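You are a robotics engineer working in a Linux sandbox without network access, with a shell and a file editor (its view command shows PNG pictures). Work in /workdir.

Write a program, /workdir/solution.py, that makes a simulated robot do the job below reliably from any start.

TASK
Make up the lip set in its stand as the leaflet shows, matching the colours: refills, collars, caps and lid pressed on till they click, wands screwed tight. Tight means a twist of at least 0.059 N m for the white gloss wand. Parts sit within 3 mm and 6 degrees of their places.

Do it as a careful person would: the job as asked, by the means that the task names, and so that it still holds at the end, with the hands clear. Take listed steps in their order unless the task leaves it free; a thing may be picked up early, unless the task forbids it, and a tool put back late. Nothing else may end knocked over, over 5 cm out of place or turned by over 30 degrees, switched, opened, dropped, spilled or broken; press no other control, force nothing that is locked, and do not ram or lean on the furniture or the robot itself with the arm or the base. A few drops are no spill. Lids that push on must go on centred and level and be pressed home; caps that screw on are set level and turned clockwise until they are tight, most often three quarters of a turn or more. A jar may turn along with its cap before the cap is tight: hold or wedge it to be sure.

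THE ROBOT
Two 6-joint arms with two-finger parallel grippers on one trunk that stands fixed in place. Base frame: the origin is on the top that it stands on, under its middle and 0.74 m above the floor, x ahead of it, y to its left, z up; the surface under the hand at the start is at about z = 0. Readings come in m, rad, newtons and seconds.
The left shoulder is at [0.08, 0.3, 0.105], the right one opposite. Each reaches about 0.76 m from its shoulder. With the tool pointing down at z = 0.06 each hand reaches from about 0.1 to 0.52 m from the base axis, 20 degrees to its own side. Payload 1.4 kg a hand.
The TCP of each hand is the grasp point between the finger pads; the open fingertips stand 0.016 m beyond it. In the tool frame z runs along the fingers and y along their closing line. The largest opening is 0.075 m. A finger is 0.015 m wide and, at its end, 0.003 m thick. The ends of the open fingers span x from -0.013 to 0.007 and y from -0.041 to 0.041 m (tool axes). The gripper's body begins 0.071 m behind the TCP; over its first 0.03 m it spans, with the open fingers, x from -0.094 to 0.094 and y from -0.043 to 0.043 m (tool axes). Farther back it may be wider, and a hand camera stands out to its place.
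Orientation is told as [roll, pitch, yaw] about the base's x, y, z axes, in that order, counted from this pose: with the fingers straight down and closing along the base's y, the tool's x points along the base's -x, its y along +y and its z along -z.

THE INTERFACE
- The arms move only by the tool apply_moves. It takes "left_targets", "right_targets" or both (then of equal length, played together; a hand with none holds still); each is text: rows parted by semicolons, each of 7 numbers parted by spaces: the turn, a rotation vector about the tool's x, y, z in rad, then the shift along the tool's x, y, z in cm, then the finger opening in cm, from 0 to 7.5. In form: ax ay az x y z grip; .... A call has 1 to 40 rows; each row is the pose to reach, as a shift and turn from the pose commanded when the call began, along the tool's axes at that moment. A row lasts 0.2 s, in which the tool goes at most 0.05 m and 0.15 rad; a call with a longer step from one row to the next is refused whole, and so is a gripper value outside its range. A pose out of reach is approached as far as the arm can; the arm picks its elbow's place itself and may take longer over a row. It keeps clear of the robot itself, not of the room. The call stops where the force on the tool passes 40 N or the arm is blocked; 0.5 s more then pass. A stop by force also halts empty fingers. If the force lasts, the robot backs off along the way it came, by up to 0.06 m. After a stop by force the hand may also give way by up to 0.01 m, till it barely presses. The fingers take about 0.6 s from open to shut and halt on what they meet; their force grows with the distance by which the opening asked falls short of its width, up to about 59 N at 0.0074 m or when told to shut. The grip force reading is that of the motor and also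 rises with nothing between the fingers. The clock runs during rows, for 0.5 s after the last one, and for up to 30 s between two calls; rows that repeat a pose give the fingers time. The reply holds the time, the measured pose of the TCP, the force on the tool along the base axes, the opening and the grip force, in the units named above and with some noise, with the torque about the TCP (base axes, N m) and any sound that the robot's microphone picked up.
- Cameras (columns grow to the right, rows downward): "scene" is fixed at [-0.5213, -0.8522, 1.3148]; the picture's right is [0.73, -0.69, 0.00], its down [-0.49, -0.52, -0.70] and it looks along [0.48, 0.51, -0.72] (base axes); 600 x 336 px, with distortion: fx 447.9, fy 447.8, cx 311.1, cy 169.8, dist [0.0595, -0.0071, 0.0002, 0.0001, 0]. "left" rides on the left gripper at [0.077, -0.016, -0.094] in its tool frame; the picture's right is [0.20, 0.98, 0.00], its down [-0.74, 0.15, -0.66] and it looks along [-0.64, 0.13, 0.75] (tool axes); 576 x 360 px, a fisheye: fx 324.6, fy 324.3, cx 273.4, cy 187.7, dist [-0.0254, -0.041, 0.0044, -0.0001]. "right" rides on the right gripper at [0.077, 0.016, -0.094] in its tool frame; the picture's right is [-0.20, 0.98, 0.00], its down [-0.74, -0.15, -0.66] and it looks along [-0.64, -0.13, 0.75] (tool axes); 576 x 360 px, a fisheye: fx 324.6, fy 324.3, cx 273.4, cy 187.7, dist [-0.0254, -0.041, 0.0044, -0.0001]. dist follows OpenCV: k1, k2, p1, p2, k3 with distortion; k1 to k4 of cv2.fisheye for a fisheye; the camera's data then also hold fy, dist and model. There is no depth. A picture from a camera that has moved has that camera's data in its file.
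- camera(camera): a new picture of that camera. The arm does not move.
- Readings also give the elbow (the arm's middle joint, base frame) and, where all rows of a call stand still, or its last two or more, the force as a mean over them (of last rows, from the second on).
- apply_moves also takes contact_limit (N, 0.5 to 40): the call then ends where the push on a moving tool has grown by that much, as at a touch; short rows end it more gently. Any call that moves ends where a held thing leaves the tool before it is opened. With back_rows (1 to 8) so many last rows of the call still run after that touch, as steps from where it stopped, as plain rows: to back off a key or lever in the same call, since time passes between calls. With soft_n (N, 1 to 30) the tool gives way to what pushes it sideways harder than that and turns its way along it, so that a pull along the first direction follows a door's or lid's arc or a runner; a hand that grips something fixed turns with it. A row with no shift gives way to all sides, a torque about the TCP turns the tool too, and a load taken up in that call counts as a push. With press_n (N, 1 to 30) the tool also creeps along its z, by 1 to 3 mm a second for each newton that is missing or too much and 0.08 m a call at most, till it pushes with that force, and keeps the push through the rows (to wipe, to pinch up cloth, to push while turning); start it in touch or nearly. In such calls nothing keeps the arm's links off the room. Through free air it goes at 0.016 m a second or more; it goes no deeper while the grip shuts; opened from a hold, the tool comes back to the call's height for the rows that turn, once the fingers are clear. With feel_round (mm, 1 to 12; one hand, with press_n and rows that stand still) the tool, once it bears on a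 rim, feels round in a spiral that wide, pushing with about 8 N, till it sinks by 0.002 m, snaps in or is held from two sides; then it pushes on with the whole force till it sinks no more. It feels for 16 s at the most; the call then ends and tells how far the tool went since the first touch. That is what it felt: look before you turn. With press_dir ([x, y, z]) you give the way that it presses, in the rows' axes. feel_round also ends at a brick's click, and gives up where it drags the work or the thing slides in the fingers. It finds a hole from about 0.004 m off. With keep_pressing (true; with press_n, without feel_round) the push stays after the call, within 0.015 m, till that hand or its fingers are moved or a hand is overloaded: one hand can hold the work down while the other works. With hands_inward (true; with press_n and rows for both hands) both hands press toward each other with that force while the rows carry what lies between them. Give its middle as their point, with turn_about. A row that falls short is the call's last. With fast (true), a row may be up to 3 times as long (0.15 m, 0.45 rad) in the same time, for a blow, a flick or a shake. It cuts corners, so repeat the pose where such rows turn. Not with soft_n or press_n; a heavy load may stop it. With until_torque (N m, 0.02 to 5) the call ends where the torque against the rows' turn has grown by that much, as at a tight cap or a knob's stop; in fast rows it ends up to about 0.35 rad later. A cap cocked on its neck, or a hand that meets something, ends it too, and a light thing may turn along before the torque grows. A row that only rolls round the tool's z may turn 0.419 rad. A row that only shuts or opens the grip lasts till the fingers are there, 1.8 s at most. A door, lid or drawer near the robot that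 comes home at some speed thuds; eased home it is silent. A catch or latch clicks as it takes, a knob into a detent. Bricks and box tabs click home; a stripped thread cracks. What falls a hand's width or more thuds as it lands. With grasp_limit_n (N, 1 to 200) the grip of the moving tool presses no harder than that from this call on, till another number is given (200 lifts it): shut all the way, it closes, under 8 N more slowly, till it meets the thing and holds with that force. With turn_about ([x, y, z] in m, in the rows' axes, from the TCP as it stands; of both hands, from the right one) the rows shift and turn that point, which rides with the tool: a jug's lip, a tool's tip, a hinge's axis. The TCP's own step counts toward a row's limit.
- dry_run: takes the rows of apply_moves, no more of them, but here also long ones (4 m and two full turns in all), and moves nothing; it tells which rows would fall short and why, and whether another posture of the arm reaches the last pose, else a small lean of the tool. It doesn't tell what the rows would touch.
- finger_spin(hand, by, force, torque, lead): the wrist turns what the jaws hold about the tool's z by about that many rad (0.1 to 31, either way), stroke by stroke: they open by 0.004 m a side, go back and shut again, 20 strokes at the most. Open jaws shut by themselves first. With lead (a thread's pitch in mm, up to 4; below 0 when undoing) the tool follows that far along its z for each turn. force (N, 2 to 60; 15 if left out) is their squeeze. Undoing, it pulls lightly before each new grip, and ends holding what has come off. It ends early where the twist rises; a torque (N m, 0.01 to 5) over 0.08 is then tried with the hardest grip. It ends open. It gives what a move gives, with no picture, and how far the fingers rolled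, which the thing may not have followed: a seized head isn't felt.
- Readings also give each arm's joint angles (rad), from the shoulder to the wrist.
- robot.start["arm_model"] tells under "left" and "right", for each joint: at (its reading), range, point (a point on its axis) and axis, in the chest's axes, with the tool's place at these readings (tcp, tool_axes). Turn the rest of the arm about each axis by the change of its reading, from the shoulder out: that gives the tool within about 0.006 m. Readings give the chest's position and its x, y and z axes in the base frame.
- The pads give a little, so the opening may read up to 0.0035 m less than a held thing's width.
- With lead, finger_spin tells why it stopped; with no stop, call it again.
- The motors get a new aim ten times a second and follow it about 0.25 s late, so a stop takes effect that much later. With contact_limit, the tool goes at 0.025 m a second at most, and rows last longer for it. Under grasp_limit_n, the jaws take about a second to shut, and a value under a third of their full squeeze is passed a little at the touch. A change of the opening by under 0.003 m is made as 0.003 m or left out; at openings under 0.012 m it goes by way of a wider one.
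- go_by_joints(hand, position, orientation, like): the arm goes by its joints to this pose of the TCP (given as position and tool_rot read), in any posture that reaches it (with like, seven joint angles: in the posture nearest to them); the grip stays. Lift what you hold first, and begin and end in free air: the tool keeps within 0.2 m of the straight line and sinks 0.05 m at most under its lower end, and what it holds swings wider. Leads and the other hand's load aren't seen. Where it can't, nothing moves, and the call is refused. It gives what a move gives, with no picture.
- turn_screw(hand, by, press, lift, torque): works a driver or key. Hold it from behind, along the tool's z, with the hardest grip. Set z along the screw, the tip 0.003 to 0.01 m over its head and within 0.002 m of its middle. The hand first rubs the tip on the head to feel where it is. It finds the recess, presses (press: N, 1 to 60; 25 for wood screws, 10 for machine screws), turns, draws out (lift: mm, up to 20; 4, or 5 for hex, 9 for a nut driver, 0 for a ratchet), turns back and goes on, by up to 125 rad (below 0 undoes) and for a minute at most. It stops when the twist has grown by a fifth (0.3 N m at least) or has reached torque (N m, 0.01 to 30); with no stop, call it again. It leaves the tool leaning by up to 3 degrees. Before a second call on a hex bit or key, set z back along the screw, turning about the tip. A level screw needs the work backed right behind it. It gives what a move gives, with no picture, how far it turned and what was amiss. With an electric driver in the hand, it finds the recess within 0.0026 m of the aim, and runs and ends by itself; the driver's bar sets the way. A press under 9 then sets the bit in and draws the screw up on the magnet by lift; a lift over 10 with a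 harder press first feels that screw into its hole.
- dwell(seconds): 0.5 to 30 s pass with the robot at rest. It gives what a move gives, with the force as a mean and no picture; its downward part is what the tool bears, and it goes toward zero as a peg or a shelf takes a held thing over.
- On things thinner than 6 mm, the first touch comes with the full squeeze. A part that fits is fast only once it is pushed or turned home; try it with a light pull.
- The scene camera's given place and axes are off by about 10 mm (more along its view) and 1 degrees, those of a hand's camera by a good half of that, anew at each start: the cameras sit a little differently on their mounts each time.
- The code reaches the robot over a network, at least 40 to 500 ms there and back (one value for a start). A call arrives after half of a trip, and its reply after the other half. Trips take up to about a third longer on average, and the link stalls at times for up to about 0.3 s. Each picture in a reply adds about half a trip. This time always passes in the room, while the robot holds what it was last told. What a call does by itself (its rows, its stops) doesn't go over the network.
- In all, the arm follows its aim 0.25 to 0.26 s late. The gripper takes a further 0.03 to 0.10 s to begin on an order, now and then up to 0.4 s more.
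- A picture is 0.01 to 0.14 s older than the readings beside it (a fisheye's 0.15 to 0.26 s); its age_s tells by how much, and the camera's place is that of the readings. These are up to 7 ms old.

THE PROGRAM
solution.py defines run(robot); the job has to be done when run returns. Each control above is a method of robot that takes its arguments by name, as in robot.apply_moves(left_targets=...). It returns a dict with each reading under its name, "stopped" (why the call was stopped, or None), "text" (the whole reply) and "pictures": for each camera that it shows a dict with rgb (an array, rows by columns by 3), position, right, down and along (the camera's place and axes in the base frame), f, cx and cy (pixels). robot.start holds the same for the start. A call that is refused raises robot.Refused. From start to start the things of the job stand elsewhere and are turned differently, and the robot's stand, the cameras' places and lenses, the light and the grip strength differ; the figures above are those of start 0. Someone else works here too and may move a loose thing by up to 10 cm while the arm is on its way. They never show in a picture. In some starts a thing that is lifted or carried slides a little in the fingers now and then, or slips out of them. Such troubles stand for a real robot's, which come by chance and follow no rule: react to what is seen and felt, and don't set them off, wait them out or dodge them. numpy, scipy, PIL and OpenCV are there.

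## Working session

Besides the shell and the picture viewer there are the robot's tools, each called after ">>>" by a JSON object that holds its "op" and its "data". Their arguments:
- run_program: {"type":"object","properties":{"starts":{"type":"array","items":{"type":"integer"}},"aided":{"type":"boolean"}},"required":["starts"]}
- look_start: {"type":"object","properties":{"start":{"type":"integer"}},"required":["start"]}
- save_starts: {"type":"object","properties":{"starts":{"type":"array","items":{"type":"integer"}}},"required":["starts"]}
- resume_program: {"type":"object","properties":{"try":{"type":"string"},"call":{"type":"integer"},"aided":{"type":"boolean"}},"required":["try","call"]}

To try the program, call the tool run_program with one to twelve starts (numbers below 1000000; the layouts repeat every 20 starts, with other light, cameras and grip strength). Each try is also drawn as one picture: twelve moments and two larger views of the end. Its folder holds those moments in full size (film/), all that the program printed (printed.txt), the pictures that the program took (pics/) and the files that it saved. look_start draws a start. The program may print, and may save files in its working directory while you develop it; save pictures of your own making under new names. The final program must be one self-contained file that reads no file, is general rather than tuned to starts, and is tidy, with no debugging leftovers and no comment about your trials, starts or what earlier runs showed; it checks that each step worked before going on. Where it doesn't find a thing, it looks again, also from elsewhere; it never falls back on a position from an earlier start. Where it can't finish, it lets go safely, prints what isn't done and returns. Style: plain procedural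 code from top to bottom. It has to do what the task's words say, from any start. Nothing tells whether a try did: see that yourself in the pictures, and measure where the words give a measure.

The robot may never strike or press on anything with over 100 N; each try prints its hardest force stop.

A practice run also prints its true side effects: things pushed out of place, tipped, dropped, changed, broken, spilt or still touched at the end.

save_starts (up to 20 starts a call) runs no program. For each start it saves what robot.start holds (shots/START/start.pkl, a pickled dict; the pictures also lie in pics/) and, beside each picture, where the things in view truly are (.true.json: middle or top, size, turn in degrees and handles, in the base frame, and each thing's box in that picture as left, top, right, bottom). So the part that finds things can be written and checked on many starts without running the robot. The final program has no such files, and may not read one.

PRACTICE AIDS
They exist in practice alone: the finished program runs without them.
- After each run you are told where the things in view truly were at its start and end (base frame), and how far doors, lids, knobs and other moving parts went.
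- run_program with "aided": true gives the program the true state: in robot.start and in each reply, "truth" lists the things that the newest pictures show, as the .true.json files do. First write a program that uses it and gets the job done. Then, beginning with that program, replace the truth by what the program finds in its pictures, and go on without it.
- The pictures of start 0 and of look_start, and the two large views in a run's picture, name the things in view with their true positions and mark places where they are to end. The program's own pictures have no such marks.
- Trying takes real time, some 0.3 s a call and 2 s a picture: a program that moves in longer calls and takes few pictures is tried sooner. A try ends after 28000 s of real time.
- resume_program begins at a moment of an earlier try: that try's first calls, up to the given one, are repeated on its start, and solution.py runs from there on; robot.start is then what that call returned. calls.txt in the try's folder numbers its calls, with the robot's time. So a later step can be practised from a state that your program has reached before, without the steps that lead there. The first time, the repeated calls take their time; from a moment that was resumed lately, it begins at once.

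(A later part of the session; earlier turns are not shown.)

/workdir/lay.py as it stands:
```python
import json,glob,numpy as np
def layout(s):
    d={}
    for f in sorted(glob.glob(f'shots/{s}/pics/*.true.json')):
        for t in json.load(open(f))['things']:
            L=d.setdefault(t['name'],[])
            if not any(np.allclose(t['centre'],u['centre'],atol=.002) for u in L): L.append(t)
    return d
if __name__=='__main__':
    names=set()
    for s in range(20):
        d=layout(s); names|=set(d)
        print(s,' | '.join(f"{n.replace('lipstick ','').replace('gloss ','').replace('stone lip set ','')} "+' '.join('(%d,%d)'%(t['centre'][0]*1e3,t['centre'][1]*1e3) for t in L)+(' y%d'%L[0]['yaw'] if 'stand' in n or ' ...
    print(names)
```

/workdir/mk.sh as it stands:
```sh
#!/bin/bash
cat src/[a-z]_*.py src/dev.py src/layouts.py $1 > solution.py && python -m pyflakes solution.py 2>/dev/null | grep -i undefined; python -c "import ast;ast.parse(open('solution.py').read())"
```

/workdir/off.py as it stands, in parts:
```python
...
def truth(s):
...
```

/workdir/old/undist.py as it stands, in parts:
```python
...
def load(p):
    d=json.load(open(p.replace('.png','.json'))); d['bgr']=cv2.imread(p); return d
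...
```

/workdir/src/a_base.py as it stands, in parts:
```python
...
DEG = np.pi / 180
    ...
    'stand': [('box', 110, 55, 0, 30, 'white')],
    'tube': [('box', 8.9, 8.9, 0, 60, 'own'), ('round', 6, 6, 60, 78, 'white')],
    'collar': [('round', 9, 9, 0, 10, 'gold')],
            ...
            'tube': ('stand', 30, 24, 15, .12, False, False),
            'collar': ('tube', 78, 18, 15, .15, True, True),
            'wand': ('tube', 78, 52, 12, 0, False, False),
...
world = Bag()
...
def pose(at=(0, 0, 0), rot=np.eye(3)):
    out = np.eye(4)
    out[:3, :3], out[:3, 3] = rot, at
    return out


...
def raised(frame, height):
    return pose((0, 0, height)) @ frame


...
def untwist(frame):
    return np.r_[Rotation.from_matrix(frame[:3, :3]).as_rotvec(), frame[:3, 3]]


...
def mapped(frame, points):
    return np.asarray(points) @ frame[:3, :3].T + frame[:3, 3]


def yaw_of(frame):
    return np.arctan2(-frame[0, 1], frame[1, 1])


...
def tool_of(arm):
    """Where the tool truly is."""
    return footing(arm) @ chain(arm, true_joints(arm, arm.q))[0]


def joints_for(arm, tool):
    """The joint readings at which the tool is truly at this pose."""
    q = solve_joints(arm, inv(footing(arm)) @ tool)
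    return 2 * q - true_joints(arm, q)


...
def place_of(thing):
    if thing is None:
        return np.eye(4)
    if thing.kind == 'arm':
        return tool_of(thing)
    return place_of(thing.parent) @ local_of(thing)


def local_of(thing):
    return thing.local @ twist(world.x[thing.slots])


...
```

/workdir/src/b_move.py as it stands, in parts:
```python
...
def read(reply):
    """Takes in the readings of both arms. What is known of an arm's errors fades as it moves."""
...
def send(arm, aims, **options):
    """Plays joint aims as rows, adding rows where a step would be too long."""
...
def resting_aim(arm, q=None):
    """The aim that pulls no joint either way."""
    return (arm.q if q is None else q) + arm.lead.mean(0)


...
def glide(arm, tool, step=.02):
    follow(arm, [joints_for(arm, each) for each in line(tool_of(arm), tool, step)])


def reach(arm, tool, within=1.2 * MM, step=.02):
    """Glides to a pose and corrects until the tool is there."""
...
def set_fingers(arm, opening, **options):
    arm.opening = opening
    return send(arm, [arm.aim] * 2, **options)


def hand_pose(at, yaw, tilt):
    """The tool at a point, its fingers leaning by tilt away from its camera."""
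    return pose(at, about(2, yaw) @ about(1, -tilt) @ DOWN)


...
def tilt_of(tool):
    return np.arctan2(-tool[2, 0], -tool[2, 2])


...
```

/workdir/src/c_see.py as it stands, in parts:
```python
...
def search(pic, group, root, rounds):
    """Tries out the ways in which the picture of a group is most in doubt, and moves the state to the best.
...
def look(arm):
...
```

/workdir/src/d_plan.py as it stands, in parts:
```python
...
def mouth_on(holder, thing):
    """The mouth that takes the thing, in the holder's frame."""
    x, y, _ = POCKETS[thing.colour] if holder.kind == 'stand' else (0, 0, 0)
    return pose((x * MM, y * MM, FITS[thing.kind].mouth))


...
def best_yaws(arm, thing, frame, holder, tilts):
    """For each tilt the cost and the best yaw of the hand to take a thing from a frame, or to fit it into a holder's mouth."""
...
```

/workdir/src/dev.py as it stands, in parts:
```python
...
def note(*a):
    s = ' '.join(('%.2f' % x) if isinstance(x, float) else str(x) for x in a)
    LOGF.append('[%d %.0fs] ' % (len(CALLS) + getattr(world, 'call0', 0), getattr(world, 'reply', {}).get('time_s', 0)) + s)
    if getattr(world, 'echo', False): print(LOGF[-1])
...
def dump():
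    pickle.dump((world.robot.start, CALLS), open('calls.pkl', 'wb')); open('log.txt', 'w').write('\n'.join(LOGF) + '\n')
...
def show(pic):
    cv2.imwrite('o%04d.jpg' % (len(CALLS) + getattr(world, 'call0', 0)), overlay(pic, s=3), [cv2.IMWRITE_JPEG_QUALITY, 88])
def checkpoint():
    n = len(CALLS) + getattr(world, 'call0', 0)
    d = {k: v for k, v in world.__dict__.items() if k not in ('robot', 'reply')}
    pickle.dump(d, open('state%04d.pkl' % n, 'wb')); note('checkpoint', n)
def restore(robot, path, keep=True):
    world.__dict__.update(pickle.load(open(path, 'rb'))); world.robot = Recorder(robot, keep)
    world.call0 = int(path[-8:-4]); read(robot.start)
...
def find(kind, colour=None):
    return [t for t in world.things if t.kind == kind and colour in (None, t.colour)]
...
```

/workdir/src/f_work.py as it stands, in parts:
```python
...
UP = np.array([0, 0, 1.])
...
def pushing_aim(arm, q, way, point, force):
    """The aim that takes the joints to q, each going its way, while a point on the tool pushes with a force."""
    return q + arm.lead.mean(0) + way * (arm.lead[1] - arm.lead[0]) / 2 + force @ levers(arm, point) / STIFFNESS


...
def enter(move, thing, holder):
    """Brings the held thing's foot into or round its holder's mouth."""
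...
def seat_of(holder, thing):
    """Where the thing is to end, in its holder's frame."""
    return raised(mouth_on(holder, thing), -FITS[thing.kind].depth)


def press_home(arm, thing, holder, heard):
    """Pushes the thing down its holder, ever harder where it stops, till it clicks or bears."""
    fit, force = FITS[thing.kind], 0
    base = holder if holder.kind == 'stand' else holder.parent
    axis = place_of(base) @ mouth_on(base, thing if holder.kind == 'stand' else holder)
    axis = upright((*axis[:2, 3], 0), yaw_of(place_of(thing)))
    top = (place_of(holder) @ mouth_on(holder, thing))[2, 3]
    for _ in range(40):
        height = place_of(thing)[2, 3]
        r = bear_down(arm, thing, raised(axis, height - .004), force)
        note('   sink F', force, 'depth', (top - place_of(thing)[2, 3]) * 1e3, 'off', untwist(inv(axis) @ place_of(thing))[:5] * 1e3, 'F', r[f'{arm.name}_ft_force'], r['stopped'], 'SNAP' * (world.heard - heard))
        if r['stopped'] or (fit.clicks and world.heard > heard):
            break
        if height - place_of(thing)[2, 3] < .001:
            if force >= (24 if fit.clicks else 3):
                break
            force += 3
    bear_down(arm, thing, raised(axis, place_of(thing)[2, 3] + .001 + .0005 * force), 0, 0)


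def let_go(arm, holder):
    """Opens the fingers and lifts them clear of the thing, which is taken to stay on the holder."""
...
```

```bash
cd /workdir && sed -i "s/'tube': \[('box', 8.9, 8.9, 0, 60, 'own'), ('round', 6, 6, 60, 78, 'white')\]/'tube': [('box', 8.9, 8.9, 0, 58, 'own'), ('round', 6, 6, 58, 78, 'white')]/; s/'collar': ('tube', 78, 18, 15/'collar': ('tube', 78, 20, 15/" src/a_base.py && grep -n "==== cap" -A 40 runs/015_start11/log.txt | cut -c1-190; ls runs/015_start11 | grep state; ls runs/015_start3 | grep state; ls runs/015_start16 | grep state;  ls runs/015_start2 | grep state
```

```text
38:[78 127s] ==== cap pink left tilt 8.00 cost 0.06 spot None
39-[80 132s] pick h 29.00 miss [ 6.59 -2.26  9.47 -0.84 -0.51  1.86] sup 0.98
40-[82 134s] pick h 3.00 miss [-2.6   0.74 -3.1   1.02  0.31 -0.8 ] sup 0.95
41-[84 137s] closed gap 21.90 force 27.10 miss [-4.15  0.82 -2.9   1.    0.06  0.21]
42-[85 139s] checkpoint 85
43-[87 142s] over [ 10.97   9.   -10.18  -2.76  -1.31  39.26] in hand [ 8.41 -0.25 -0.22  0.11  0.59  0.05] sup 0.94 0.71
44-[94 153s]   hover [ -0.41 -83.28   0.95  -0.65  -0.02   6.75] sup 0.84 0.87
45-[95 157s]    slid [ -2.65 -67.3    2.8    1.53  -0.46  -2.39] [-5.9, 7.0, 2.0]
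46-[96 159s]    righted [-2.48  9.15 -1.88  0.04 -1.21 -8.35] [-2.3, 2.0, -2.5]
47-[97 159s]    seen [-5.56 13.17  3.13  0.5   1.06 -8.55] 0.82 0.80
48-[97 159s] ENTERED gold cap 0
49-[98 160s]    sink F 0 depth 13.42 off [-5.43  6.04  0.78 -0.53  0.33] F [5.3, -3.1, 6.4] None 
50-[99 161s]    sink F 0 depth 13.90 off [-5.34  0.03 -0.33 -0.64  0.33] F [4.3, -2.8, 8.3] None 
51-[100 162s]    sink F 3 depth 14.19 off [-5.32 -1.98 -0.37 -0.68  0.47] F [4.1, -2.0, 11.5] None 
52-[101 163s]    sink F 6 depth 14.68 off [-4.37  0.04 -0.2  -0.92  0.81] F [0.8, -1.0, 10.9] None 
53-[102 164s]    sink F 9 depth 14.99 off [-4.36  0.03 -0.2  -0.78  0.52] F [2.7, -2.4, 15.0] None 
54-[103 165s]    sink F 12 depth 15.48 off [-4.31 -2.98 -1.26 -0.77  0.24] F [1.2, 0.4, 16.6] None 
55-[104 166s]    sink F 15 depth 16.08 off [-4.31 -2.99 -1.27 -0.85  0.04] F [1.9, -1.2, 20.6] None 
56-[105 167s]    sink F 18 depth 16.98 off [-4.35 -0.99 -1.25 -1.52  0.05] F [0.6, -1.0, 23.5] None 
57-[106 168s]    sink F 21 depth 18.38 off [-2.45  3.07 -2.93 -2.79  0.11] F [0.5, 0.1, 24.9] None 
58-[107 169s]    sink F 21 depth 18.58 off [-2.44  3.06 -2.93 -2.65 -0.03] F [0.1, 0.2, 26.9] None 
59-[108 170s]    sink F 24 depth 21.48 off [-1.51  6.07 -2.78 -3.03  0.25] F [0.8, -1.0, 28.8] None 
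60-[109 171s]    sink F 24 depth 22.38 off [-1.51  6.06 -2.79 -2.82  0.04] F [0.8, -0.3, 30.2] None 
61-[113 176s] left cap [   2.84    3.85 -710.7    -0.01    0.     -0.2 ] 0.69 snaps 0
62-[113 176s] checkpoint 113
state0022.pkl
state0045.pkl
state0055.pkl
state0078.pkl
state0085.pkl
state0113.pkl
state0026.pkl
state0053.pkl
state0062.pkl
state0087.pkl
state0098.pkl
state0128.pkl
state0131.pkl
state0022.pkl
state0059.pkl
state0066.pkl
state0087.pkl
state0097.pkl
state0124.pkl
state0026.pkl
state0048.pkl
state0055.pkl
state0079.pkl
state0090.pkl
state0119.pkl
state0122.pkl
```

```bash
cd /workdir && python - <<'E'
import json,glob
d=json.load(open(glob.glob('shots/0/pics/*scene*.true.json')[0]))
th=d['things'] if isinstance(d,dict) else d
for t in th:
    if any(k in t['name'] for k in ('brown','wand','cap','collar','pink','lid','pot','stand')): print(json.dumps(t)[:420])
E
ls runs/015_start11; cat runs/015_start11/printed.txt | head -20
```

```text
{"name": "stone lip set stand", "centre": [0.313, -0.052, 0.015], "size": [0.22, 0.11, 0.03], "yaw": -30.0, "tilt": 0, "foot_top_z": [0.0, 0.03], "box": [294, 176, 345, 211]}
{"name": "pink lipstick case", "centre": [0.271, 0.265, 0.026], "size": [0.022, 0.022, 0.042], "yaw": 92.0, "tilt": 0, "foot_top_z": [0.005, 0.047], "box": [260, 150, 268, 161]}
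{"name": "brown gloss tube", "centre": [0.339, -0.365, 0.044], "size": [0.018, 0.018, 0.078], "yaw": 95.0, "tilt": 0, "foot_top_z": [0.005, 0.083], "box": [389, 225, 398, 242]}
{"name": "green balm pot", "centre": [0.294, 0.322, 0.02], "size": [0.038, 0.038, 0.03], "yaw": 92.0, "tilt": 0, "foot_top_z": [0.005, 0.035], "box": [253, 141, 265, 153]}
{"name": "gold lipstick cap", "centre": [0.411, 0.269, 0.032], "size": [0.023, 0.023, 0.053], "yaw": 92.0, "tilt": 0, "foot_top_z": [0.005, 0.058], "box": [285, 132, 291, 145]}
{"name": "pink lipstick refill", "centre": [0.345, 0.143, 0.029], "size": [0.013, 0.013, 0.048], "yaw": 92.0, "tilt": 0, "foot_top_z": [0.005, 0.053], "box": [295, 157, 298, 165]}
{"name": "gold lipstick cap", "centre": [0.413, 0.207, 0.032], "size": [0.023, 0.023, 0.053], "yaw": 92.0, "tilt": 0, "foot_top_z": [0.005, 0.058], "box": [296, 139, 301, 152]}
{"name": "gold lipstick cap", "centre": [0.415, 0.145, 0.032], "size": [0.023, 0.023, 0.053], "yaw": 92.0, "tilt": 0, "foot_top_z": [0.005, 0.058], "box": [306, 146, 311, 158]}
{"name": "gold gloss collar", "centre": [0.259, -0.247, 0.01], "size": [0.018, 0.018, 0.01], "yaw": 95.0, "tilt": 0, "foot_top_z": [0.005, 0.015], "box": [349, 229, 354, 234]}
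{"name": "white gloss wand", "centre": [0.4, -0.235, 0.05], "size": [0.018, 0.018, 0.078], "yaw": 95.0, "tilt": 0, "foot_top_z": [0.011, 0.089], "box": [374, 193, 380, 202]}
calls.pkl
calls.txt
film
film.png
log.txt
o0006.jpg
o0008.jpg
o0011.jpg
o0013.jpg
o0017.jpg
o0019.jpg
o0024.jpg
o0030.jpg
o0036.jpg
o0045.jpg
o0047.jpg
o0049.jpg
o0057.jpg
o0063.jpg
o0068.jpg
o0078.jpg
o0080.jpg
o0082.jpg
o0087.jpg
o0092.jpg
o0097.jpg
o0113.jpg
pics
pre0006.pkl
pre0008.pkl
pre0011.pkl
pre0013.pkl
pre0017.pkl
pre0019.pkl
pre0024.pkl
pre0030.pkl
pre0036.pkl
pre0045.pkl
pre0047.pkl
pre0049.pkl
pre0057.pkl
pre0063.pkl
pre0068.pkl
pre0078.pkl
pre0080.pkl
pre0082.pkl
pre0087.pkl
pre0092.pkl
pre0097.pkl
pre0113.pkl
printed.txt
solution.py
state0022.pkl
state0045.pkl
state0055.pkl
state0078.pkl
state0085.pkl
state0113.pkl
```

```bash
cd /workdir && cat > e12.py <<'E'
def run(robot):
    try:
        restore(robot, '/workdir/runs/015_start11/state0085.pkl'); world.echo=True
        arm=[a for a in world.arms if a.held][0]; thing=arm.held; holder=find('case','pink')[0]
        move=Bag(arm=arm,put_yaw=yaw_of(tool_of(arm)))
        mouth=place_of(holder)@mouth_on(holder,thing)
        move.put_yaw=best_yaws(arm,thing,mouth,holder,[8*DEG])[0,1]
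        heard=world.heard; world.echo=False
        enter(move,thing,holder); world.echo=True
        set_fingers(arm,0,grasp_limit_n=200); note('gap',arm.gap*1e3,world.reply[f'{arm.name}_grip_force'])
        checkpoint()
        press_home(arm,thing,holder,heard)
        let_go(arm,holder); show(look(arm))
        note('left', untwist(inv(seat_of(holder, thing)) @ local_of(thing)) * 1e3, float(thing.support), 'snaps', world.heard - heard)
        checkpoint()
    except Exception as e: print(repr(e)); note(traceback.format_exc())
    finally: dump()
E
sed -i 's/force >= (24 if fit.clicks else 3)/force >= (36 if fit.clicks else 3)/' src/f_work.py && ./mk.sh e12.py
```

```text
(no output)
```

>>> {"op": "resume_program", "data": {"try": "015_start11", "call": 85, "aided": true}}

```text
start 11: the program ran to its end; ended at 183 s after 34 calls; force stops 1, the hardest at 40 N; side effects: none; picture: runs/016_start11/film.png
truly, at the start (base frame, m): stone lip set stand middle [0.291, 0.02, 0.015], turned 178.0 degrees; red lipstick case middle [0.258, 0.182, 0.026], turned 89.0 degrees; pink lipstick case middle [0.259, 0.306, 0.026], turned 89.0 degrees; purple lipstick case middle [0.259, 0.244, 0.026], turned 89.0 degrees; orange gloss tube middle [0.341, -0.24, 0.044], turned 86.0 degrees; brown gloss tube middle [0.337, -0.302, 0.044], turned 86.0 degrees; teal gloss tube middle [0.345, -0.178, 0.044], turned 86.0 degrees; green balm pot middle [0.285, 0.363, 0.02], turned 89.0 degrees; red lipstick refill middle [0.329, 0.243, 0.029], turned 89.0 degrees; gold lipstick cap middle [0.399, 0.304, 0.032], turned 89.0 degrees; pink lipstick refill middle [0.328, 0.181, 0.029], turned 89.0 degrees; gold lipstick cap middle [0.399, 0.242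, 0.032], turned 89.0 degrees; purple lipstick refill middle [0.329, 0.305, 0.029], turned 89.0 degrees; gold lipstick cap middle [0.398, 0.18, 0.032], turned 89.0 degrees; gold gloss collar middle [0.275, -0.174, 0.01], turned 86.0 degrees; white gloss wand middle [0.417, -0.183, 0.05], turned 86.0 degrees
truly, at the end (base frame, m): stone lip set stand middle [0.291, 0.02, 0.015], turned 178.0 degrees; red lipstick case middle [0.258, 0.182, 0.026], turned 89.0 degrees; pink lipstick case middle [0.322, 0.047, 0.035], turned 87.0 degrees; purple lipstick case middle [0.259, 0.244, 0.026], turned 89.0 degrees; orange gloss tube middle [0.341, -0.24, 0.044], turned 86.0 degrees; brown gloss tube middle [0.337, -0.302, 0.044], turned 86.0 degrees; teal gloss tube middle [0.345, -0.178, 0.044], turned 86.0 degrees; red lipstick refill middle [0.329, 0.243, 0.029], turned 89.0 degrees; gold lipstick cap middle [0.399, 0.304, 0.032], turned 89.0 degrees; gold lipstick cap middle [0.399, 0.242, 0.032], turned 89.0 degrees; purple lipstick refill middle [0.329, 0.305, 0.029], turned 89.0 degrees; gold lipstick cap middle [0.322, 0.047, 0.071], turned 64.0 degrees; gold gloss collar middle [0.275, -0.174, 0.01], turned 86.0 degrees; white gloss wand middle [0.417, -0.183, 0.05], turned 86.0 degrees; gold gloss collar middle [0.271, -0.236, 0.01], turned 86.0 degrees; white gloss wand middle [0.413, -0.245, 0.05], turned 86.0 degrees
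[99 162s] gap 21.70 56.40
[99 162s] checkpoint 99
[100 163s]    sink F 0 depth 13.55 off [-1.95  5.22 -1.19  1.2   1.43] F [4.8, -3.6, 6.3] None 
[101 164s]    sink F 0 depth 13.93 off [-1.87  0.12  0.73  1.25  1.65] F [4.2, -4.2, 8.3] None 
[102 165s]    sink F 3 depth 14.29 off [ 0.2  -5.88 -3.08  0.84  0.76] F [4.0, -3.2, 10.7] None 
[103 166s]    sink F 6 depth 14.70 off [-1.78 -5.94 -2.37  0.63  0.6 ] F [4.2, -2.8, 13.1] None 
[104 167s]    sink F 9 depth 15.09 off [-0.79 -6.93 -2.24  0.62  1.01] F [2.3, -1.5, 15.9] None 
[105 168s]    sink F 12 depth 15.58 off [-0.75 -8.97 -2.28  0.51  0.66] F [2.8, -0.9, 18.2] None 
[106 169s]    sink F 15 depth 15.88 off [-0.75 -8.98 -2.28  0.43  0.59] F [1.5, -1.0, 20.3] None 
[107 170s]    sink F 18 depth 17.18 off [-0.83 -5.96 -4.25 -0.79  0.26] F [1.2, -1.2, 24.3] None 
[108 171s]    sink F 18 depth 17.58 off [-0.86 -3.96 -4.23 -1.32  0.28] F [1.0, -0.8, 23.8] None 
[109 172s]    sink F 21 depth 18.17 off [-0.88 -3.97 -4.24 -1.53  0.49] F [-1.1, 0.7, 24.5] None 
[110 173s]    sink F 24 depth 21.49 off [ 0.99  5.02 -3.88 -2.15  0.06] F [0.4, 0.3, 28.4] None 
[111 174s]    sink F 24 depth 22.00 off [ 0.94  7.07 -5.86 -2.11 -0.09] F [1.2, -0.6, 29.3] None 
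[112 175s]    sink F 27 depth 22.17 off [ 0.98  2.98 -3.92 -2.46  0.35] F [-0.2, 0.8, 30.5] None 
[113 176s]    sink F 30 depth 22.66 off [ 1.    0.93 -1.94 -2.28  0.85] F [0.7, 0.5, 33.7] None 
[114 177s]    sink F 33 depth 23.05 off [ 2.99 -0.02 -3.67 -1.94  0.8 ] F [0.5, -1.5, 37.3] None 
[115 178s]    sink F 36 depth 14.47 off [  0.4  -25.17  -2.39   2.01   0.99] F [0.7, -0.3, 4.7] stopped in row 2 (left hand): the force on the tool passed its limit at 40 N (the readings are from after the stop); the commanded pose is now the measured one 
[119 183s] left [   3.15    0.4  -696.7    -0.08   -0.06   -1.24] 0.75 snaps 0
[119 183s] checkpoint 119
```

```bash
cd /workdir && python - <<'E'
import pickle,re
for r in ['015_start11','015_start16','016_start11','015_start3','015_start6']:
    st,C=pickle.load(open(f'runs/{r}/calls.pkl','rb'))
    print(r,[(i+1,re.findall(r'(?i)(?:heard|sound)[^\n]*',c[2]['text'])) for i,c in enumerate(C) if re.search('(?i)heard|sound',c[2]['text'])])
print(C[-3][2]['text'])
E
grep -n "==== refill" -A 22 runs/015_start11/log.txt | cut -c1-170
```

```text
015_start11 [(74, ['heard: snap'])]
015_start16 [(83, ['heard: snap'])]
016_start11 []
015_start3 [(83, ['heard: snap'])]
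015_start6 [(113, ['heard: snap'])]
time_s: 227.4
left_position: [0.2413, 0.4285, 0.1922]
left_tool_rot: [-0.009, -0.127, 0.644]
left_ft_force: [-1.4, -1.0, -1.2]
left_mean force: [-1.18, -0.51, -0.39]
left_moment: [0.0, 0.02, -0.09]
left_finger_gap: 0.0538
left_grip_force: 0.0
left_joint angles: [-0.625, -0.105, 0.0, 1.641, 1.478, 1.564, 0.017]
left_elbow: [0.0538, 0.296, 0.368]
right_position: [0.4501, -0.1457, 0.0638]
right_tool_rot: [0.026, -0.135, 0.328]
right_ft_force: [-7.1, -3.6, -2.9]
right_mean force: [-7.55, -2.63, -3.16]
right_moment: [0.02, -0.08, 0.0]
right_finger_gap: 0.0538
right_grip_force: 0.1
right_joint angles: [0.365, 0.644, 0.0, 1.201, 1.162, 1.55, 0.037]
right_elbow: [0.2269, -0.2362, 0.3159]
right joints allow a turn about the tool's z of: [2.094, -2.094]
chest position: [0.0, 0.0001, 0.1051]
chest axes: [[1.0, 0.0, 0.0], [0.0, 1.0, 0.0], [0.0, 0.0, 1.0]]
19:[45 79s] ==== refill pink left tilt 8.00 cost 0.06 spot None
20-[47 83s] pick h 39.50 miss [-2.58  2.71 -6.68 -0.44  0.01 -0.96] sup 0.91
21-[49 85s] pick h 3.00 miss [-2.95  2.94 -4.    0.07  0.23  0.61] sup 0.81
22-[54 92s] closed gap 11.40 force 25.90 miss [ 0.09  4.1  -4.05  0.87  0.84  1.45]
23-[55 94s] checkpoint 55
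24-[57 98s] over [  8.91 -15.48  -8.93  -0.51  -2.73  14.58] in hand [ 13.07 -16.05  -0.09  -0.55   0.45  -0.62] sup 0.89 0.81
25-[65 110s]   hover [   0.53 -155.44   -0.66    2.32    0.36    3.18] sup 0.97 0.77
26-[66 114s]    slid [   0.41 -110.3    -1.     -4.54    0.47   -5.78] [0.6, -0.2, 0.8]
27-[67 116s]    righted [ -1.98 -13.44  -2.82  -1.45   0.18  -9.61] [-0.4, 0.1, 0.0]
28-[68 116s]    seen [  0.09 -10.51  -0.22  -0.2   -0.16  -9.39] 0.67 0.83
29-[68 116s] ENTERED pink refill 0
30-[69 117s]    sink F 0 depth 10.60 off [ -0.77 -15.6    0.82   0.54   0.28] F [-0.9, 0.0, 2.3] None 
31-[70 118s]    sink F 0 depth 10.80 off [ -0.8  -15.56  -1.18   0.61   0.07] F [-0.9, 0.0, 3.5] None 
32-[71 119s]    sink F 3 depth 11.40 off [  1.16 -13.54  -0.89   0.46   0.08] F [-1.9, 3.7, 5.1] None 
33-[72 120s]    sink F 6 depth 11.70 off [  1.17 -13.55  -0.89   0.46  -0.2 ] F [-1.9, 1.2, 8.7] None 
34-[73 121s]    sink F 9 depth 12.40 off [  1.11 -11.54  -0.88   0.31   0.01] F [-0.8, 0.4, 12.9] None 
35-[74 122s]    sink F 12 depth 14.01 off [ 0.04 -8.55 -0.98  0.2   0.12] F [-3.6, 2.7, 15.4] None SNAP
36-[78 127s] left refill [   4.58    3.04 -714.97    0.     -0.03    0.59] 0.76 snaps 1
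37-[78 127s] checkpoint 78
38-[78 127s] ==== cap pink left tilt 8.00 cost 0.06 spot None
39-[80 132s] pick h 29.00 miss [ 6.59 -2.26  9.47 -0.84 -0.51  1.86] sup 0.98
40-[82 134s] pick h 3.00 miss [-2.6   0.74 -3.1   1.02  0.31 -0.8 ] sup 0.95
41-[84 137s] closed gap 21.90 force 27.10 miss [-4.15  0.82 -2.9   1.    0.06  0.21]
```

View /workdir/runs/016_start11/film.png

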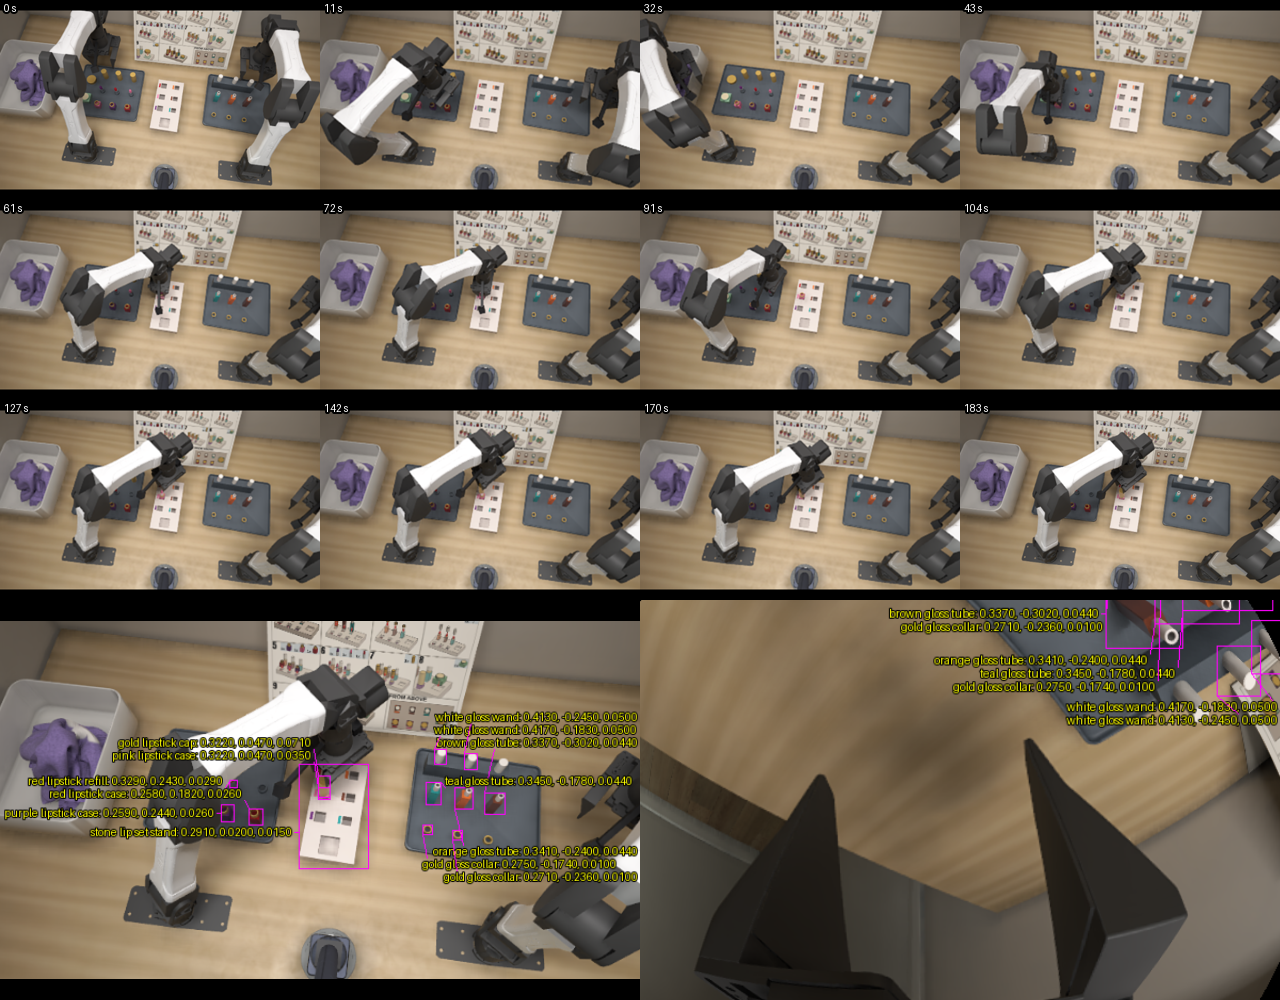

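```bash
cd /workdir && tail -22 runs/016_start11/calls.txt | cut -c1-150 | head -8; cat > e13.py <<'E'
def run(robot):
    try:
        restore(robot, '/workdir/runs/016_start11/state0099.pkl'); world.echo=True; world.call0=115
        arm=[a for a in world.arms if a.held][0]; thing=arm.held; holder=find('case','pink')[0]
        arm.commanded, arm.aim = arm.reading, arm.q.copy()
        show(look(arm))
        glide(arm,raised(tool_of(arm),.012),.004)
        show(look(arm))
    except Exception as e: print(repr(e)); note(traceback.format_exc())
    finally: dump()
E
./mk.sh e13.py
```

```text
98 160.9 s camera
99 162.1 s apply_moves
100 163.1 s apply_moves
101 164.1 s apply_moves
102 165.1 s apply_moves
103 166.1 s apply_moves
104 167.1 s apply_moves
105 168.1 s apply_moves
```

>>> {"op": "resume_program", "data": {"try": "016_start11", "call": 115, "aided": true}}

```text
start 11: the program ran to its end; ended at 180 s after 3 calls; force stops 1, the hardest at 40 N; side effects: ls cap2 is still touched; picture: runs/017_start11/film.png
truly, at the start (base frame, m): stone lip set stand middle [0.291, 0.02, 0.015], turned 178.0 degrees; red lipstick case middle [0.258, 0.182, 0.026], turned 89.0 degrees; pink lipstick case middle [0.259, 0.306, 0.026], turned 89.0 degrees; purple lipstick case middle [0.259, 0.244, 0.026], turned 89.0 degrees; orange gloss tube middle [0.341, -0.24, 0.044], turned 86.0 degrees; brown gloss tube middle [0.337, -0.302, 0.044], turned 86.0 degrees; teal gloss tube middle [0.345, -0.178, 0.044], turned 86.0 degrees; green balm pot middle [0.285, 0.363, 0.02], turned 89.0 degrees; red lipstick refill middle [0.329, 0.243, 0.029], turned 89.0 degrees; gold lipstick cap middle [0.399, 0.304, 0.032], turned 89.0 degrees; pink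 lipstick refill middle [0.328, 0.181, 0.029], turned 89.0 degrees; gold lipstick cap middle [0.399, 0.242, 0.032], turned 89.0 degrees; purple lipstick refill middle [0.329, 0.305, 0.029], turned 89.0 degrees; gold lipstick cap middle [0.398, 0.18, 0.032], turned 89.0 degrees; gold gloss collar middle [0.275, -0.174, 0.01], turned 86.0 degrees; white gloss wand middle [0.417, -0.183, 0.05], turned 86.0 degrees
truly, at the end (base frame, m): stone lip set stand middle [0.291, 0.02, 0.015], turned 178.0 degrees; red lipstick case middle [0.258, 0.182, 0.026], turned 89.0 degrees; pink lipstick case middle [0.322, 0.048, 0.035], turned 87.0 degrees; purple lipstick case middle [0.259, 0.244, 0.026], turned 89.0 degrees; orange gloss tube middle [0.341, -0.24, 0.044], turned 86.0 degrees; brown gloss tube middle [0.337, -0.302, 0.044], turned 86.0 degrees; teal gloss tube middle [0.345, -0.178, 0.044], turned 86.0 degrees; red lipstick refill middle [0.329, 0.243, 0.029], turned 89.0 degrees; gold lipstick cap middle [0.399, 0.304, 0.032], turned 89.0 degrees; gold lipstick cap middle [0.399, 0.242, 0.032], turned 89.0 degrees; gold lipstick cap middle [0.322, 0.048, 0.079], turned 65.0 degrees; gold gloss collar middle [0.275, -0.174, 0.01], turned 86.0 degrees; white gloss wand middle [0.417, -0.183, 0.05], turned 86.0 degrees; gold gloss collar middle [0.271, -0.236, 0.01], turned 86.0 degrees; white gloss wand middle [0.413, -0.245, 0.05], turned 86.0 degrees; gold gloss collar middle [0.267, -0.298, 0.01], turned 86.0 degrees
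```

```bash
cd /workdir && cat raw.py; ls runs/016_start11 runs/017_start11 | tr '\n' ' '; python raw.py 016_start11 200 60 380 260 2 4 98 119 2>&1 | tail -3
```

```text
import sys,cv2,numpy as np,glob,pickle
# raw.py run x0 y0 x1 y1 cols zoom n1 n2 ... raw pictures from calls.pkl (flipped coordinates)
run=sys.argv[1]; x0,y0,x1,y1,cols,z=map(int,sys.argv[2:8]); ims=[]; cache={}
for n in sys.argv[8:]:
    r=run
    if ':' in n: r,n=n.split(':'); r=run.rsplit('start',1)[0]+'start'+r
    if r not in cache:
        C=pickle.load(open(f'runs/{r}/calls.pkl','rb'))[1]; cache[r]=(C,int(open(f'runs/{r}/calls.txt').read().split('\n')[-2].split()[0])-len(C))
    C,c0=cache[r]
    p=list(C[int(n)-c0-1][2]['pictures'].values())[0]['rgb'][::-1,::-1,::-1][y0:y1,x0:x1]
    im=cv2.resize((255*(p/255.)**.7).astype(np.uint8),None,fx=z,fy=z,interpolation=cv2.INTER_CUBIC); cv2.putText(im,r[4:]+' '+n,(5,22),0,.7,(0,255,255),2); ims.append(im)
while len(ims)%cols: ims.append(np.zeros_like(ims[0]))
im=np.vstack([np.hstack(ims[i:i+cols]) for i in range(0,len(ims),cols)])
k=min(1,1700/im.shape[1]); cv2.imwrite('v/a.png',cv2.resize(im,None,fx=k,fy=k,interpolation=cv2.INTER_AREA))
runs/016_start11: calls.pkl calls.txt film film.png log.txt o0087.jpg o0092.jpg o0098.jpg o0119.jpg pics pre0087.pkl pre0092.pkl pre0098.pkl pre0119.pkl printed.txt solution.py state0099.pkl state0119.pkl  runs/017_start11: calls.pkl calls.txt film film.png log.txt o0116.jpg o0118.jpg pics pre0116.pkl pre0118.pkl printed.txt solution.py 
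```

```bash
cd /workdir && python raw.py 016_start11 200 90 400 290 3 3 92 98 119
```

```text
(no output)
```

View /workdir/v/a.png

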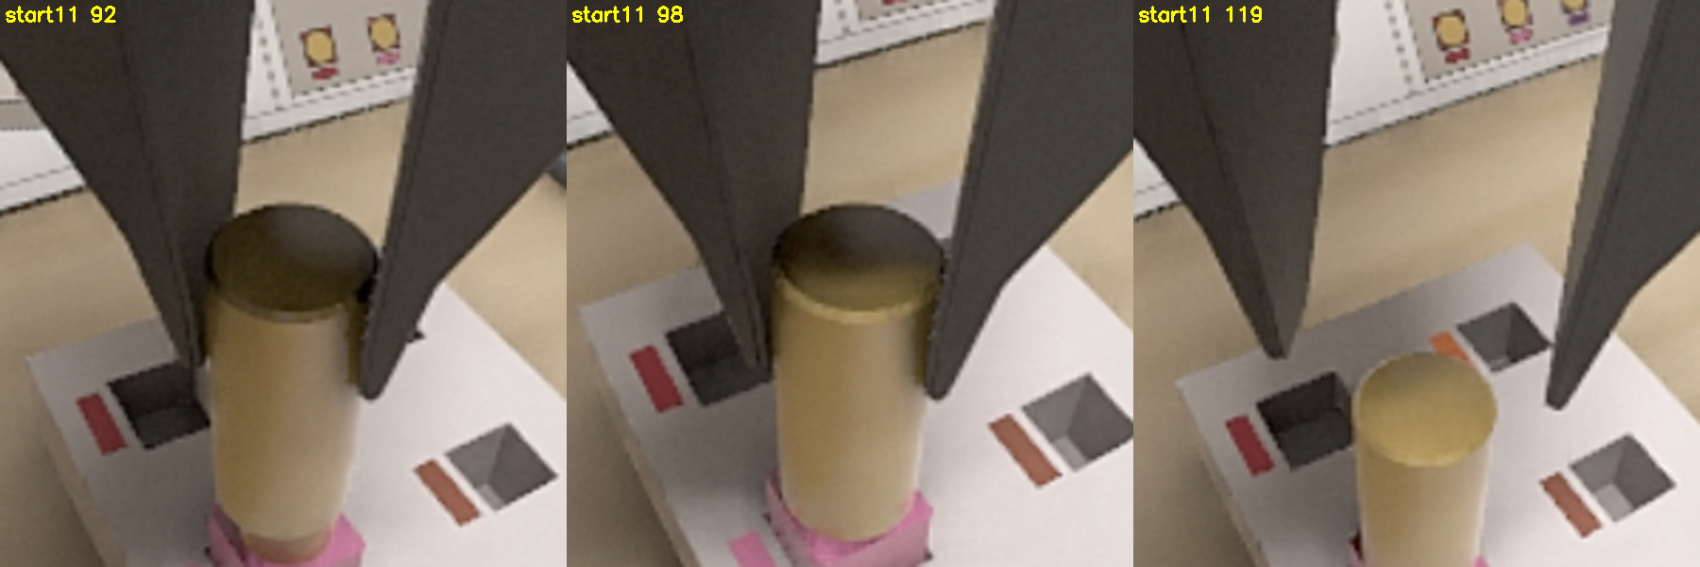

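```bash
cd /workdir && cat > e13.py <<'E'
def run(robot):
    try:
        restore(robot, '/workdir/runs/016_start11/state0119.pkl'); world.echo=True
        arm=world.arms[0]; holder=find('case','pink')[0]; thing=[t for t in find('cap') if t.parent is holder][0]
        set_fingers(arm,.012)
        tool=tool_of(arm); top=mapped(place_of(thing),(0,0,.053))
        at=lambda h: hand_pose(top+h*UP,yaw_of(tool),tilt_of(tool))@pose((.003,0,-.016))
        reach(arm,at(.004)); show(look(arm)); top=mapped(place_of(thing),(0,0,.053)); reach(arm,at(.003))
        heard=world.heard
        for force in (0,0,3,6,9,12,16,20,24,28,32):
            h=(mapped(tool_of(arm),(-.003,0,.016))-top)[2]
            q=joints_for(arm,at(h-.003)); way=np.clip((joints_for(arm,at(h-.006))-q)/.002,-1,1)
            r=send(arm,np.linspace(arm.aim,pushing_aim(arm,q,way,top,-force*UP),3)[1:])
            note(force,(mapped(tool_of(arm),(-.003,0,.016))-top)*1e3,r['left_ft_force'],world.heard-heard,r['stopped'])
            if world.heard>heard: break
        send(arm,[resting_aim(arm,joints_for(arm,at(.01)))]*3)
        show(look(arm))
    except Exception as e: print(repr(e)); note(traceback.format_exc())
    finally: dump()
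E
./mk.sh e13.py
```

```text
(no output)
```

>>> {"op": "resume_program", "data": {"try": "016_start11", "call": 119, "aided": true}}

```text
start 11: the program ran to its end; ended at 203 s after 19 calls; force stops 2, the hardest at 40 N; side effects: none; picture: runs/018_start11/film.png
truly, at the start (base frame, m): stone lip set stand middle [0.291, 0.02, 0.015], turned 178.0 degrees; red lipstick case middle [0.258, 0.182, 0.026], turned 89.0 degrees; pink lipstick case middle [0.259, 0.306, 0.026], turned 89.0 degrees; purple lipstick case middle [0.259, 0.244, 0.026], turned 89.0 degrees; orange gloss tube middle [0.341, -0.24, 0.044], turned 86.0 degrees; brown gloss tube middle [0.337, -0.302, 0.044], turned 86.0 degrees; teal gloss tube middle [0.345, -0.178, 0.044], turned 86.0 degrees; green balm pot middle [0.285, 0.363, 0.02], turned 89.0 degrees; red lipstick refill middle [0.329, 0.243, 0.029], turned 89.0 degrees; gold lipstick cap middle [0.399, 0.304, 0.032], turned 89.0 degrees; pink lipstick refill middle [0.328, 0.181, 0.029], turned 89.0 degrees; gold lipstick cap middle [0.399, 0.242, 0.032], turned 89.0 degrees; purple lipstick refill middle [0.329, 0.305, 0.029], turned 89.0 degrees; gold lipstick cap middle [0.398, 0.18, 0.032], turned 89.0 degrees; gold gloss collar middle [0.275, -0.174, 0.01], turned 86.0 degrees; white gloss wand middle [0.417, -0.183, 0.05], turned 86.0 degrees
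truly, at the end (base frame, m): stone lip set stand middle [0.291, 0.02, 0.015], turned 178.0 degrees; red lipstick case middle [0.258, 0.182, 0.026], turned 89.0 degrees; pink lipstick case middle [0.322, 0.047, 0.035], turned 88.0 degrees; purple lipstick case middle [0.259, 0.244, 0.026], turned 89.0 degrees; orange gloss tube middle [0.341, -0.24, 0.044], turned 86.0 degrees; brown gloss tube middle [0.337, -0.302, 0.044], turned 86.0 degrees; teal gloss tube middle [0.345, -0.178, 0.044], turned 86.0 degrees; red lipstick refill middle [0.329, 0.243, 0.029], turned 89.0 degrees; gold lipstick cap middle [0.399, 0.304, 0.032], turned 89.0 degrees; gold lipstick cap middle [0.399, 0.242, 0.032], turned 89.0 degrees; gold lipstick cap middle [0.322, 0.047, 0.071], turned 64.0 degrees; gold gloss collar middle [0.275, -0.174, 0.01], turned 86.0 degrees; white gloss wand middle [0.417, -0.183, 0.05], turned 86.0 degrees; gold gloss collar middle [0.271, -0.236, 0.01], turned 86.0 degrees; white gloss wand middle [0.413, -0.245, 0.05], turned 86.0 degrees; gold gloss collar middle [0.267, -0.298, 0.01], turned 86.0 degrees
[126 191s] 0 [-0.4   0.13  1.86] [1.6, -1.7, 6.8] 0 None
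[127 192s] 0 [-0.4   0.13  1.86] [2.0, -1.0, 7.0] 0 None
[128 193s] 3 [-0.52  0.76  1.46] [2.0, -3.3, 11.7] 0 None
[129 194s] 6 [-1.62  1.15  0.96] [2.5, -3.7, 14.6] 0 None
[130 195s] 9 [-2.26  2.    0.49] [1.6, -2.0, 17.7] 0 None
[131 196s] 12 [-2.18  2.43 -0.02] [-0.4, -0.2, 15.3] 0 None
[132 197s] 16 [-2.77  2.07 -0.52] [1.2, -0.5, 23.8] 0 None
[133 198s] 20 [-3.6   2.92 -1.73] [-1.4, 0.0, 24.4] 0 None
[134 199s] 24 [-4.25  3.58 -6.08] [-1.4, 0.2, 26.5] 0 None
[135 200s] 28 [-4.43  3.2  -6.88] [1.5, -1.6, 32.3] 0 None
[136 201s] 32 [-2.81  1.93  1.31] [-0.4, 0.1, 4.3] 0 stopped in row 2 (left hand): the force on the tool passed its limit at 40 N (the readings are from after the stop); the commanded pose is now the measured one
```

```bash
cd /workdir && grep -H "left collar\|left lid\|left refill\|left cap" runs/01[2-5]*/log.txt | cut -c1-150; grep -c . runs/014*/log.txt; grep -H SNAP runs/01[0-5]*/log.txt | cut -c1-170; python - <<'E'
exec(open('off.py').read())
for s in (2,3,11,16):
    print(s,[(k,c,np.round(T[1,3],3)) for k,c,T in truth(s) if k in('tube','case','refill')])
E
```

```text
runs/015_start11/log.txt:[78 127s] left refill [   4.58    3.04 -714.97    0.     -0.03    0.59] 0.76 snaps 1
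runs/015_start11/log.txt:[113 176s] left cap [   2.84    3.85 -710.7    -0.01    0.     -0.2 ] 0.69 snaps 0
runs/015_start16/log.txt:[87 159s] left refill [ -2.06  -0.57 610.71   0.     0.05   1.6 ] 0.81 snaps 1
runs/015_start16/log.txt:[124 217s] left cap [  7.06   0.72 652.22  -0.07   0.04  -0.89] 0.71 snaps 0
runs/015_start19/log.txt:[126 207s] left lid [  2.1   -5.23 -40.61   0.03  -0.05  -0.01] 0.66 snaps 1
runs/015_start2/log.txt:[79 132s] left collar [  -1.51   -1.43 -589.93   -0.01    0.11   -2.92] 0.46 snaps 1
runs/015_start3/log.txt:[87 142s] left collar [   1.65   -0.78 -362.28    0.01    0.02   -0.18] 0.43 snaps 1
runs/015_start6/log.txt:[117 229s] left lid [ -2.05  -5.82 437.48  -0.04   0.05  -0.12] 0.80 snaps 1
46
runs/015_start11/log.txt:[74 122s]    sink F 12 depth 14.01 off [ 0.04 -8.55 -0.98  0.2   0.12] F [-3.6, 2.7, 15.4] None SNAP
runs/015_start16/log.txt:[83 154s]    sink F 12 depth 14.58 off [-11.31  -3.25  -1.59  -0.36  -1.88] F [1.4, -0.6, 17.5] None SNAP
runs/015_start19/log.txt:[122 203s]    sink F 6 depth 8.81 off [-7.87 -8.22 -0.7  -0.11 -0.23] F [5.2, -6.9, 11.5] None SNAP
runs/015_start2/log.txt:[75 128s]    sink F 21 depth 26.37 off [ 6.59 -2.67  2.46 -2.12  0.47] F [0.6, 2.2, 24.0] None SNAP
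runs/015_start3/log.txt:[83 137s]    sink F 18 depth 24.53 off [-1.05 -7.84  2.08 -0.27 -0.97] F [-1.7, -1.1, 19.7] None SNAP
runs/015_start6/log.txt:[113 225s]    sink F 6 depth 10.12 off [ -4.95 -11.15  -0.02   1.77  -0.09] F [5.3, 1.8, 13.2] None SNAP
2 [('tube', 'orange', np.float64(-0.246)), ('tube', 'brown', np.float64(-0.307)), ('tube', 'teal', np.float64(-0.184)), ('case', 'red', np.float64(0.196)), ('refill', 'red', np.float64(0.26)), ('case', 'pink', np.float64(0.32)), ('refill', 'pink', np.float64(0.198)), ('case', 'purple', np.float64(0.258)), ('refill', 'purple', np.float64(0.322))]
3 [('tube', 'orange', np.float64(-0.267)), ('tube', 'brown', np.float64(-0.329)), ('tube', 'teal', np.float64(-0.206)), ('case', 'red', np.float64(0.196)), ('refill', 'red', np.float64(0.261)), ('case', 'pink', np.float64(0.32)), ('refill', 'pink', np.float64(0.199)), ('case', 'purple', np.float64(0.258)), ('refill', 'purple', np.float64(0.323))]
11 [('tube', 'orange', np.float64(-0.24)), ('tube', 'brown', np.float64(-0.302)), ('tube', 'teal', np.float64(-0.178)), ('case', 'red', np.float64(0.182)), ('refill', 'red', np.float64(0.243)), ('case', 'pink', np.float64(0.306)), ('refill', 'pink', np.float64(0.181)), ('case', 'purple', np.float64(0.244)), ('refill', 'purple', np.float64(0.305))]
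16 [('tube', 'orange', np.float64(-0.192)), ('tube', 'brown', np.float64(-0.254)), ('tube', 'teal', np.float64(-0.13)), ('case', 'red', np.float64(0.237)), ('refill', 'red', np.float64(0.303)), ('case', 'pink', np.float64(0.36)), ('refill', 'pink', np.float64(0.241)), ('case', 'purple', np.float64(0.299)), ('refill', 'purple', np.float64(0.365))]
```

```bash
cd /workdir && ls -t v | head -40; ls runs; grep -n "==== collar" -A 26 runs/015_start3/log.txt | cut -c1-150 | tail -18; grep -n "==== cap" -A 30 runs/015_start16/log.txt | cut -c1-150 | tail -22
```

```text
a.png
b.png
left.png
right.png
c.png
015_left.png
009_left.png
005_left.png
003_left.png
sc18.png
sc12.png
sc6.png
sc0.png
002_start4
003_start0
004_start0
005_start0
006_start0
007_start0
008_start0
008_start10
008_start3
009_start12
009_start15
009_start2
010_start20
010_start21
010_start22
010_start23
010_start24
010_start25
010_start27
010_start28
010_start30
010_start33
010_start35
010_start36
011_start0
011_start1
011_start2
011_start3
012_start3
013_start0
013_start11
013_start16
013_start19
013_start2
013_start3
014_start3
015_start11
015_start16
015_start19
015_start2
015_start3
015_start6
016_start11
017_start11
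018_start11
31-[75 128s]    seen [  1.76  18.58  -3.53   3.16  -0.52 -11.99] 0.77 0.52
32-[75 128s] ENTERED gold collar 0
33-[76 130s]    sink F 0 depth 19.77 off [ 0.81 22.5  -0.22 -0.19 -0.35] F [4.5, 7.2, 4.9] None 
34-[77 131s]    sink F 0 depth 20.23 off [ 2.24  4.26  0.54  0.34 -0.63] F [3.7, 6.7, 7.2] None 
35-[78 132s]    sink F 3 depth 20.95 off [ 1.12 -0.77  1.4   0.09 -0.5 ] F [2.7, 5.0, 10.2] None 
36-[79 133s]    sink F 6 depth 21.41 off [ 1.07 -2.83 -0.55 -0.17 -1.17] F [2.4, 3.6, 12.2] None 
37-[80 134s]    sink F 9 depth 22.12 off [ 0.86 -9.87  1.57  0.07 -0.61] F [2.0, 2.9, 15.1] None 
38-[81 135s]    sink F 12 depth 22.69 off [ -1.14 -11.84   1.13   0.62  -1.28] F [1.2, 2.9, 17.1] None 
39-[82 136s]    sink F 15 depth 23.30 off [ -1.15 -11.83   3.13   0.41  -0.57] F [0.7, 2.0, 19.2] None 
40-[83 137s]    sink F 18 depth 24.53 off [-1.05 -7.84  2.08 -0.27 -0.97] F [-1.7, -1.1, 19.7] None SNAP
41-[87 142s] left collar [   1.65   -0.78 -362.28    0.01    0.02   -0.18] 0.43 snaps 1
42-[87 142s] checkpoint 87
43-[87 142s] ==== wand brown right tilt 16.00 cost 0.76 spot None
44-[90 148s] pick h 28.00 miss [-1.61  1.52 -8.71  0.52  1.65  0.26] sup 0.67
45-[92 150s] pick h 3.00 miss [-0.62 -8.47 -7.26  0.24  0.66 -0.75] sup 0.69
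46-[97 157s] closed gap 16.90 force 30.70 miss [-1.34  1.75 -1.3   1.01  0.16  0.17]
47-[98 160s] checkpoint 98
48-[100 165s] over [  2.79 -20.69  20.1   -1.62   6.17   8.94] in hand [  0.49 -30.7   -0.01   1.38   0.04   0.3 ] sup 0.54 0.51
50-[97 176s] checkpoint 97
51-[99 181s] over [12.95 -1.91 -5.31 -1.06 -1.63 43.22] in hand [ 9.06 -1.13  0.03  0.11  0.71  0.79] sup 0.68 0.66
52-[104 190s]   hover [ 11.91 -83.14  -2.84  -0.18   0.03   4.38] sup 0.60 0.68
53-[105 194s]    slid [ 14.62 -73.07  -4.21   4.45   0.59  -4.75] [-3.7, 4.5, 0.0]
54-[106 197s]    righted [-1.24 13.45  0.92  1.4  -0.28 -9.55] [-0.1, 0.1, -1.6]
55-[107 197s]    seen [-7.25 12.72  5.09  0.54 -0.37 -9.52] 0.75 0.79
56-[107 197s] ENTERED gold cap 0
57-[108 198s]    sink F 0 depth 12.41 off [-7.18  7.76 -2.09  0.97 -0.79] F [4.2, -3.8, 6.7] None 
58-[109 200s]    sink F 0 depth 12.69 off [-7.09  2.74 -0.15  0.81 -0.64] F [3.4, -3.3, 8.5] None 
59-[110 201s]    sink F 3 depth 13.22 off [-9.06  0.76 -0.44  0.62 -1.16] F [1.7, -1.9, 10.4] None 
60-[111 202s]    sink F 6 depth 13.62 off [-9.06  0.78 -2.42  0.53 -1.75] F [2.6, -1.4, 12.4] None 
61-[112 203s]    sink F 9 depth 14.30 off [-13.06   0.82  -0.97   0.32  -1.93] F [1.5, -1.3, 14.8] None 
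62-[113 204s]    sink F 12 depth 14.64 off [-13.05  -1.16  -2.99   0.13  -2.59] F [2.1, -2.0, 19.9] None 
63-[114 205s]    sink F 15 depth 15.12 off [-15.93  -1.13  -1.4   -0.16  -2.89] F [1.5, -1.4, 21.5] None 
64-[115 206s]    sink F 18 depth 16.24 off [-16.     2.88  -3.33  -1.29  -3.09] F [-0.9, 0.9, 22.5] None 
65-[116 208s]    sink F 18 depth 17.01 off [-15.87   3.85  -1.31  -2.05  -2.8 ] F [-0.4, 0.9, 23.6] None 
66-[117 209s]    sink F 21 depth 18.24 off [-16.66   7.92  -3.35  -2.49  -3.96] F [0.4, -0.1, 25.5] None 
67-[118 210s]    sink F 21 depth 18.62 off [-17.57   8.94  -2.46  -2.62  -4.08] F [1.4, 0.4, 28.1] None 
68-[119 211s]    sink F 24 depth 21.06 off [-19.79  10.94  -2.7   -3.51  -3.75] F [0.6, -1.3, 29.9] None 
69-[120 212s]    sink F 24 depth 21.19 off [-19.75   8.94  -2.73  -3.48  -3.94] F [1.7, -1.2, 30.5] None 
70-[124 217s] left cap [  7.06   0.72 652.22  -0.07   0.04  -0.89] 0.71 snaps 0
71-[124 217s] checkpoint 124
```

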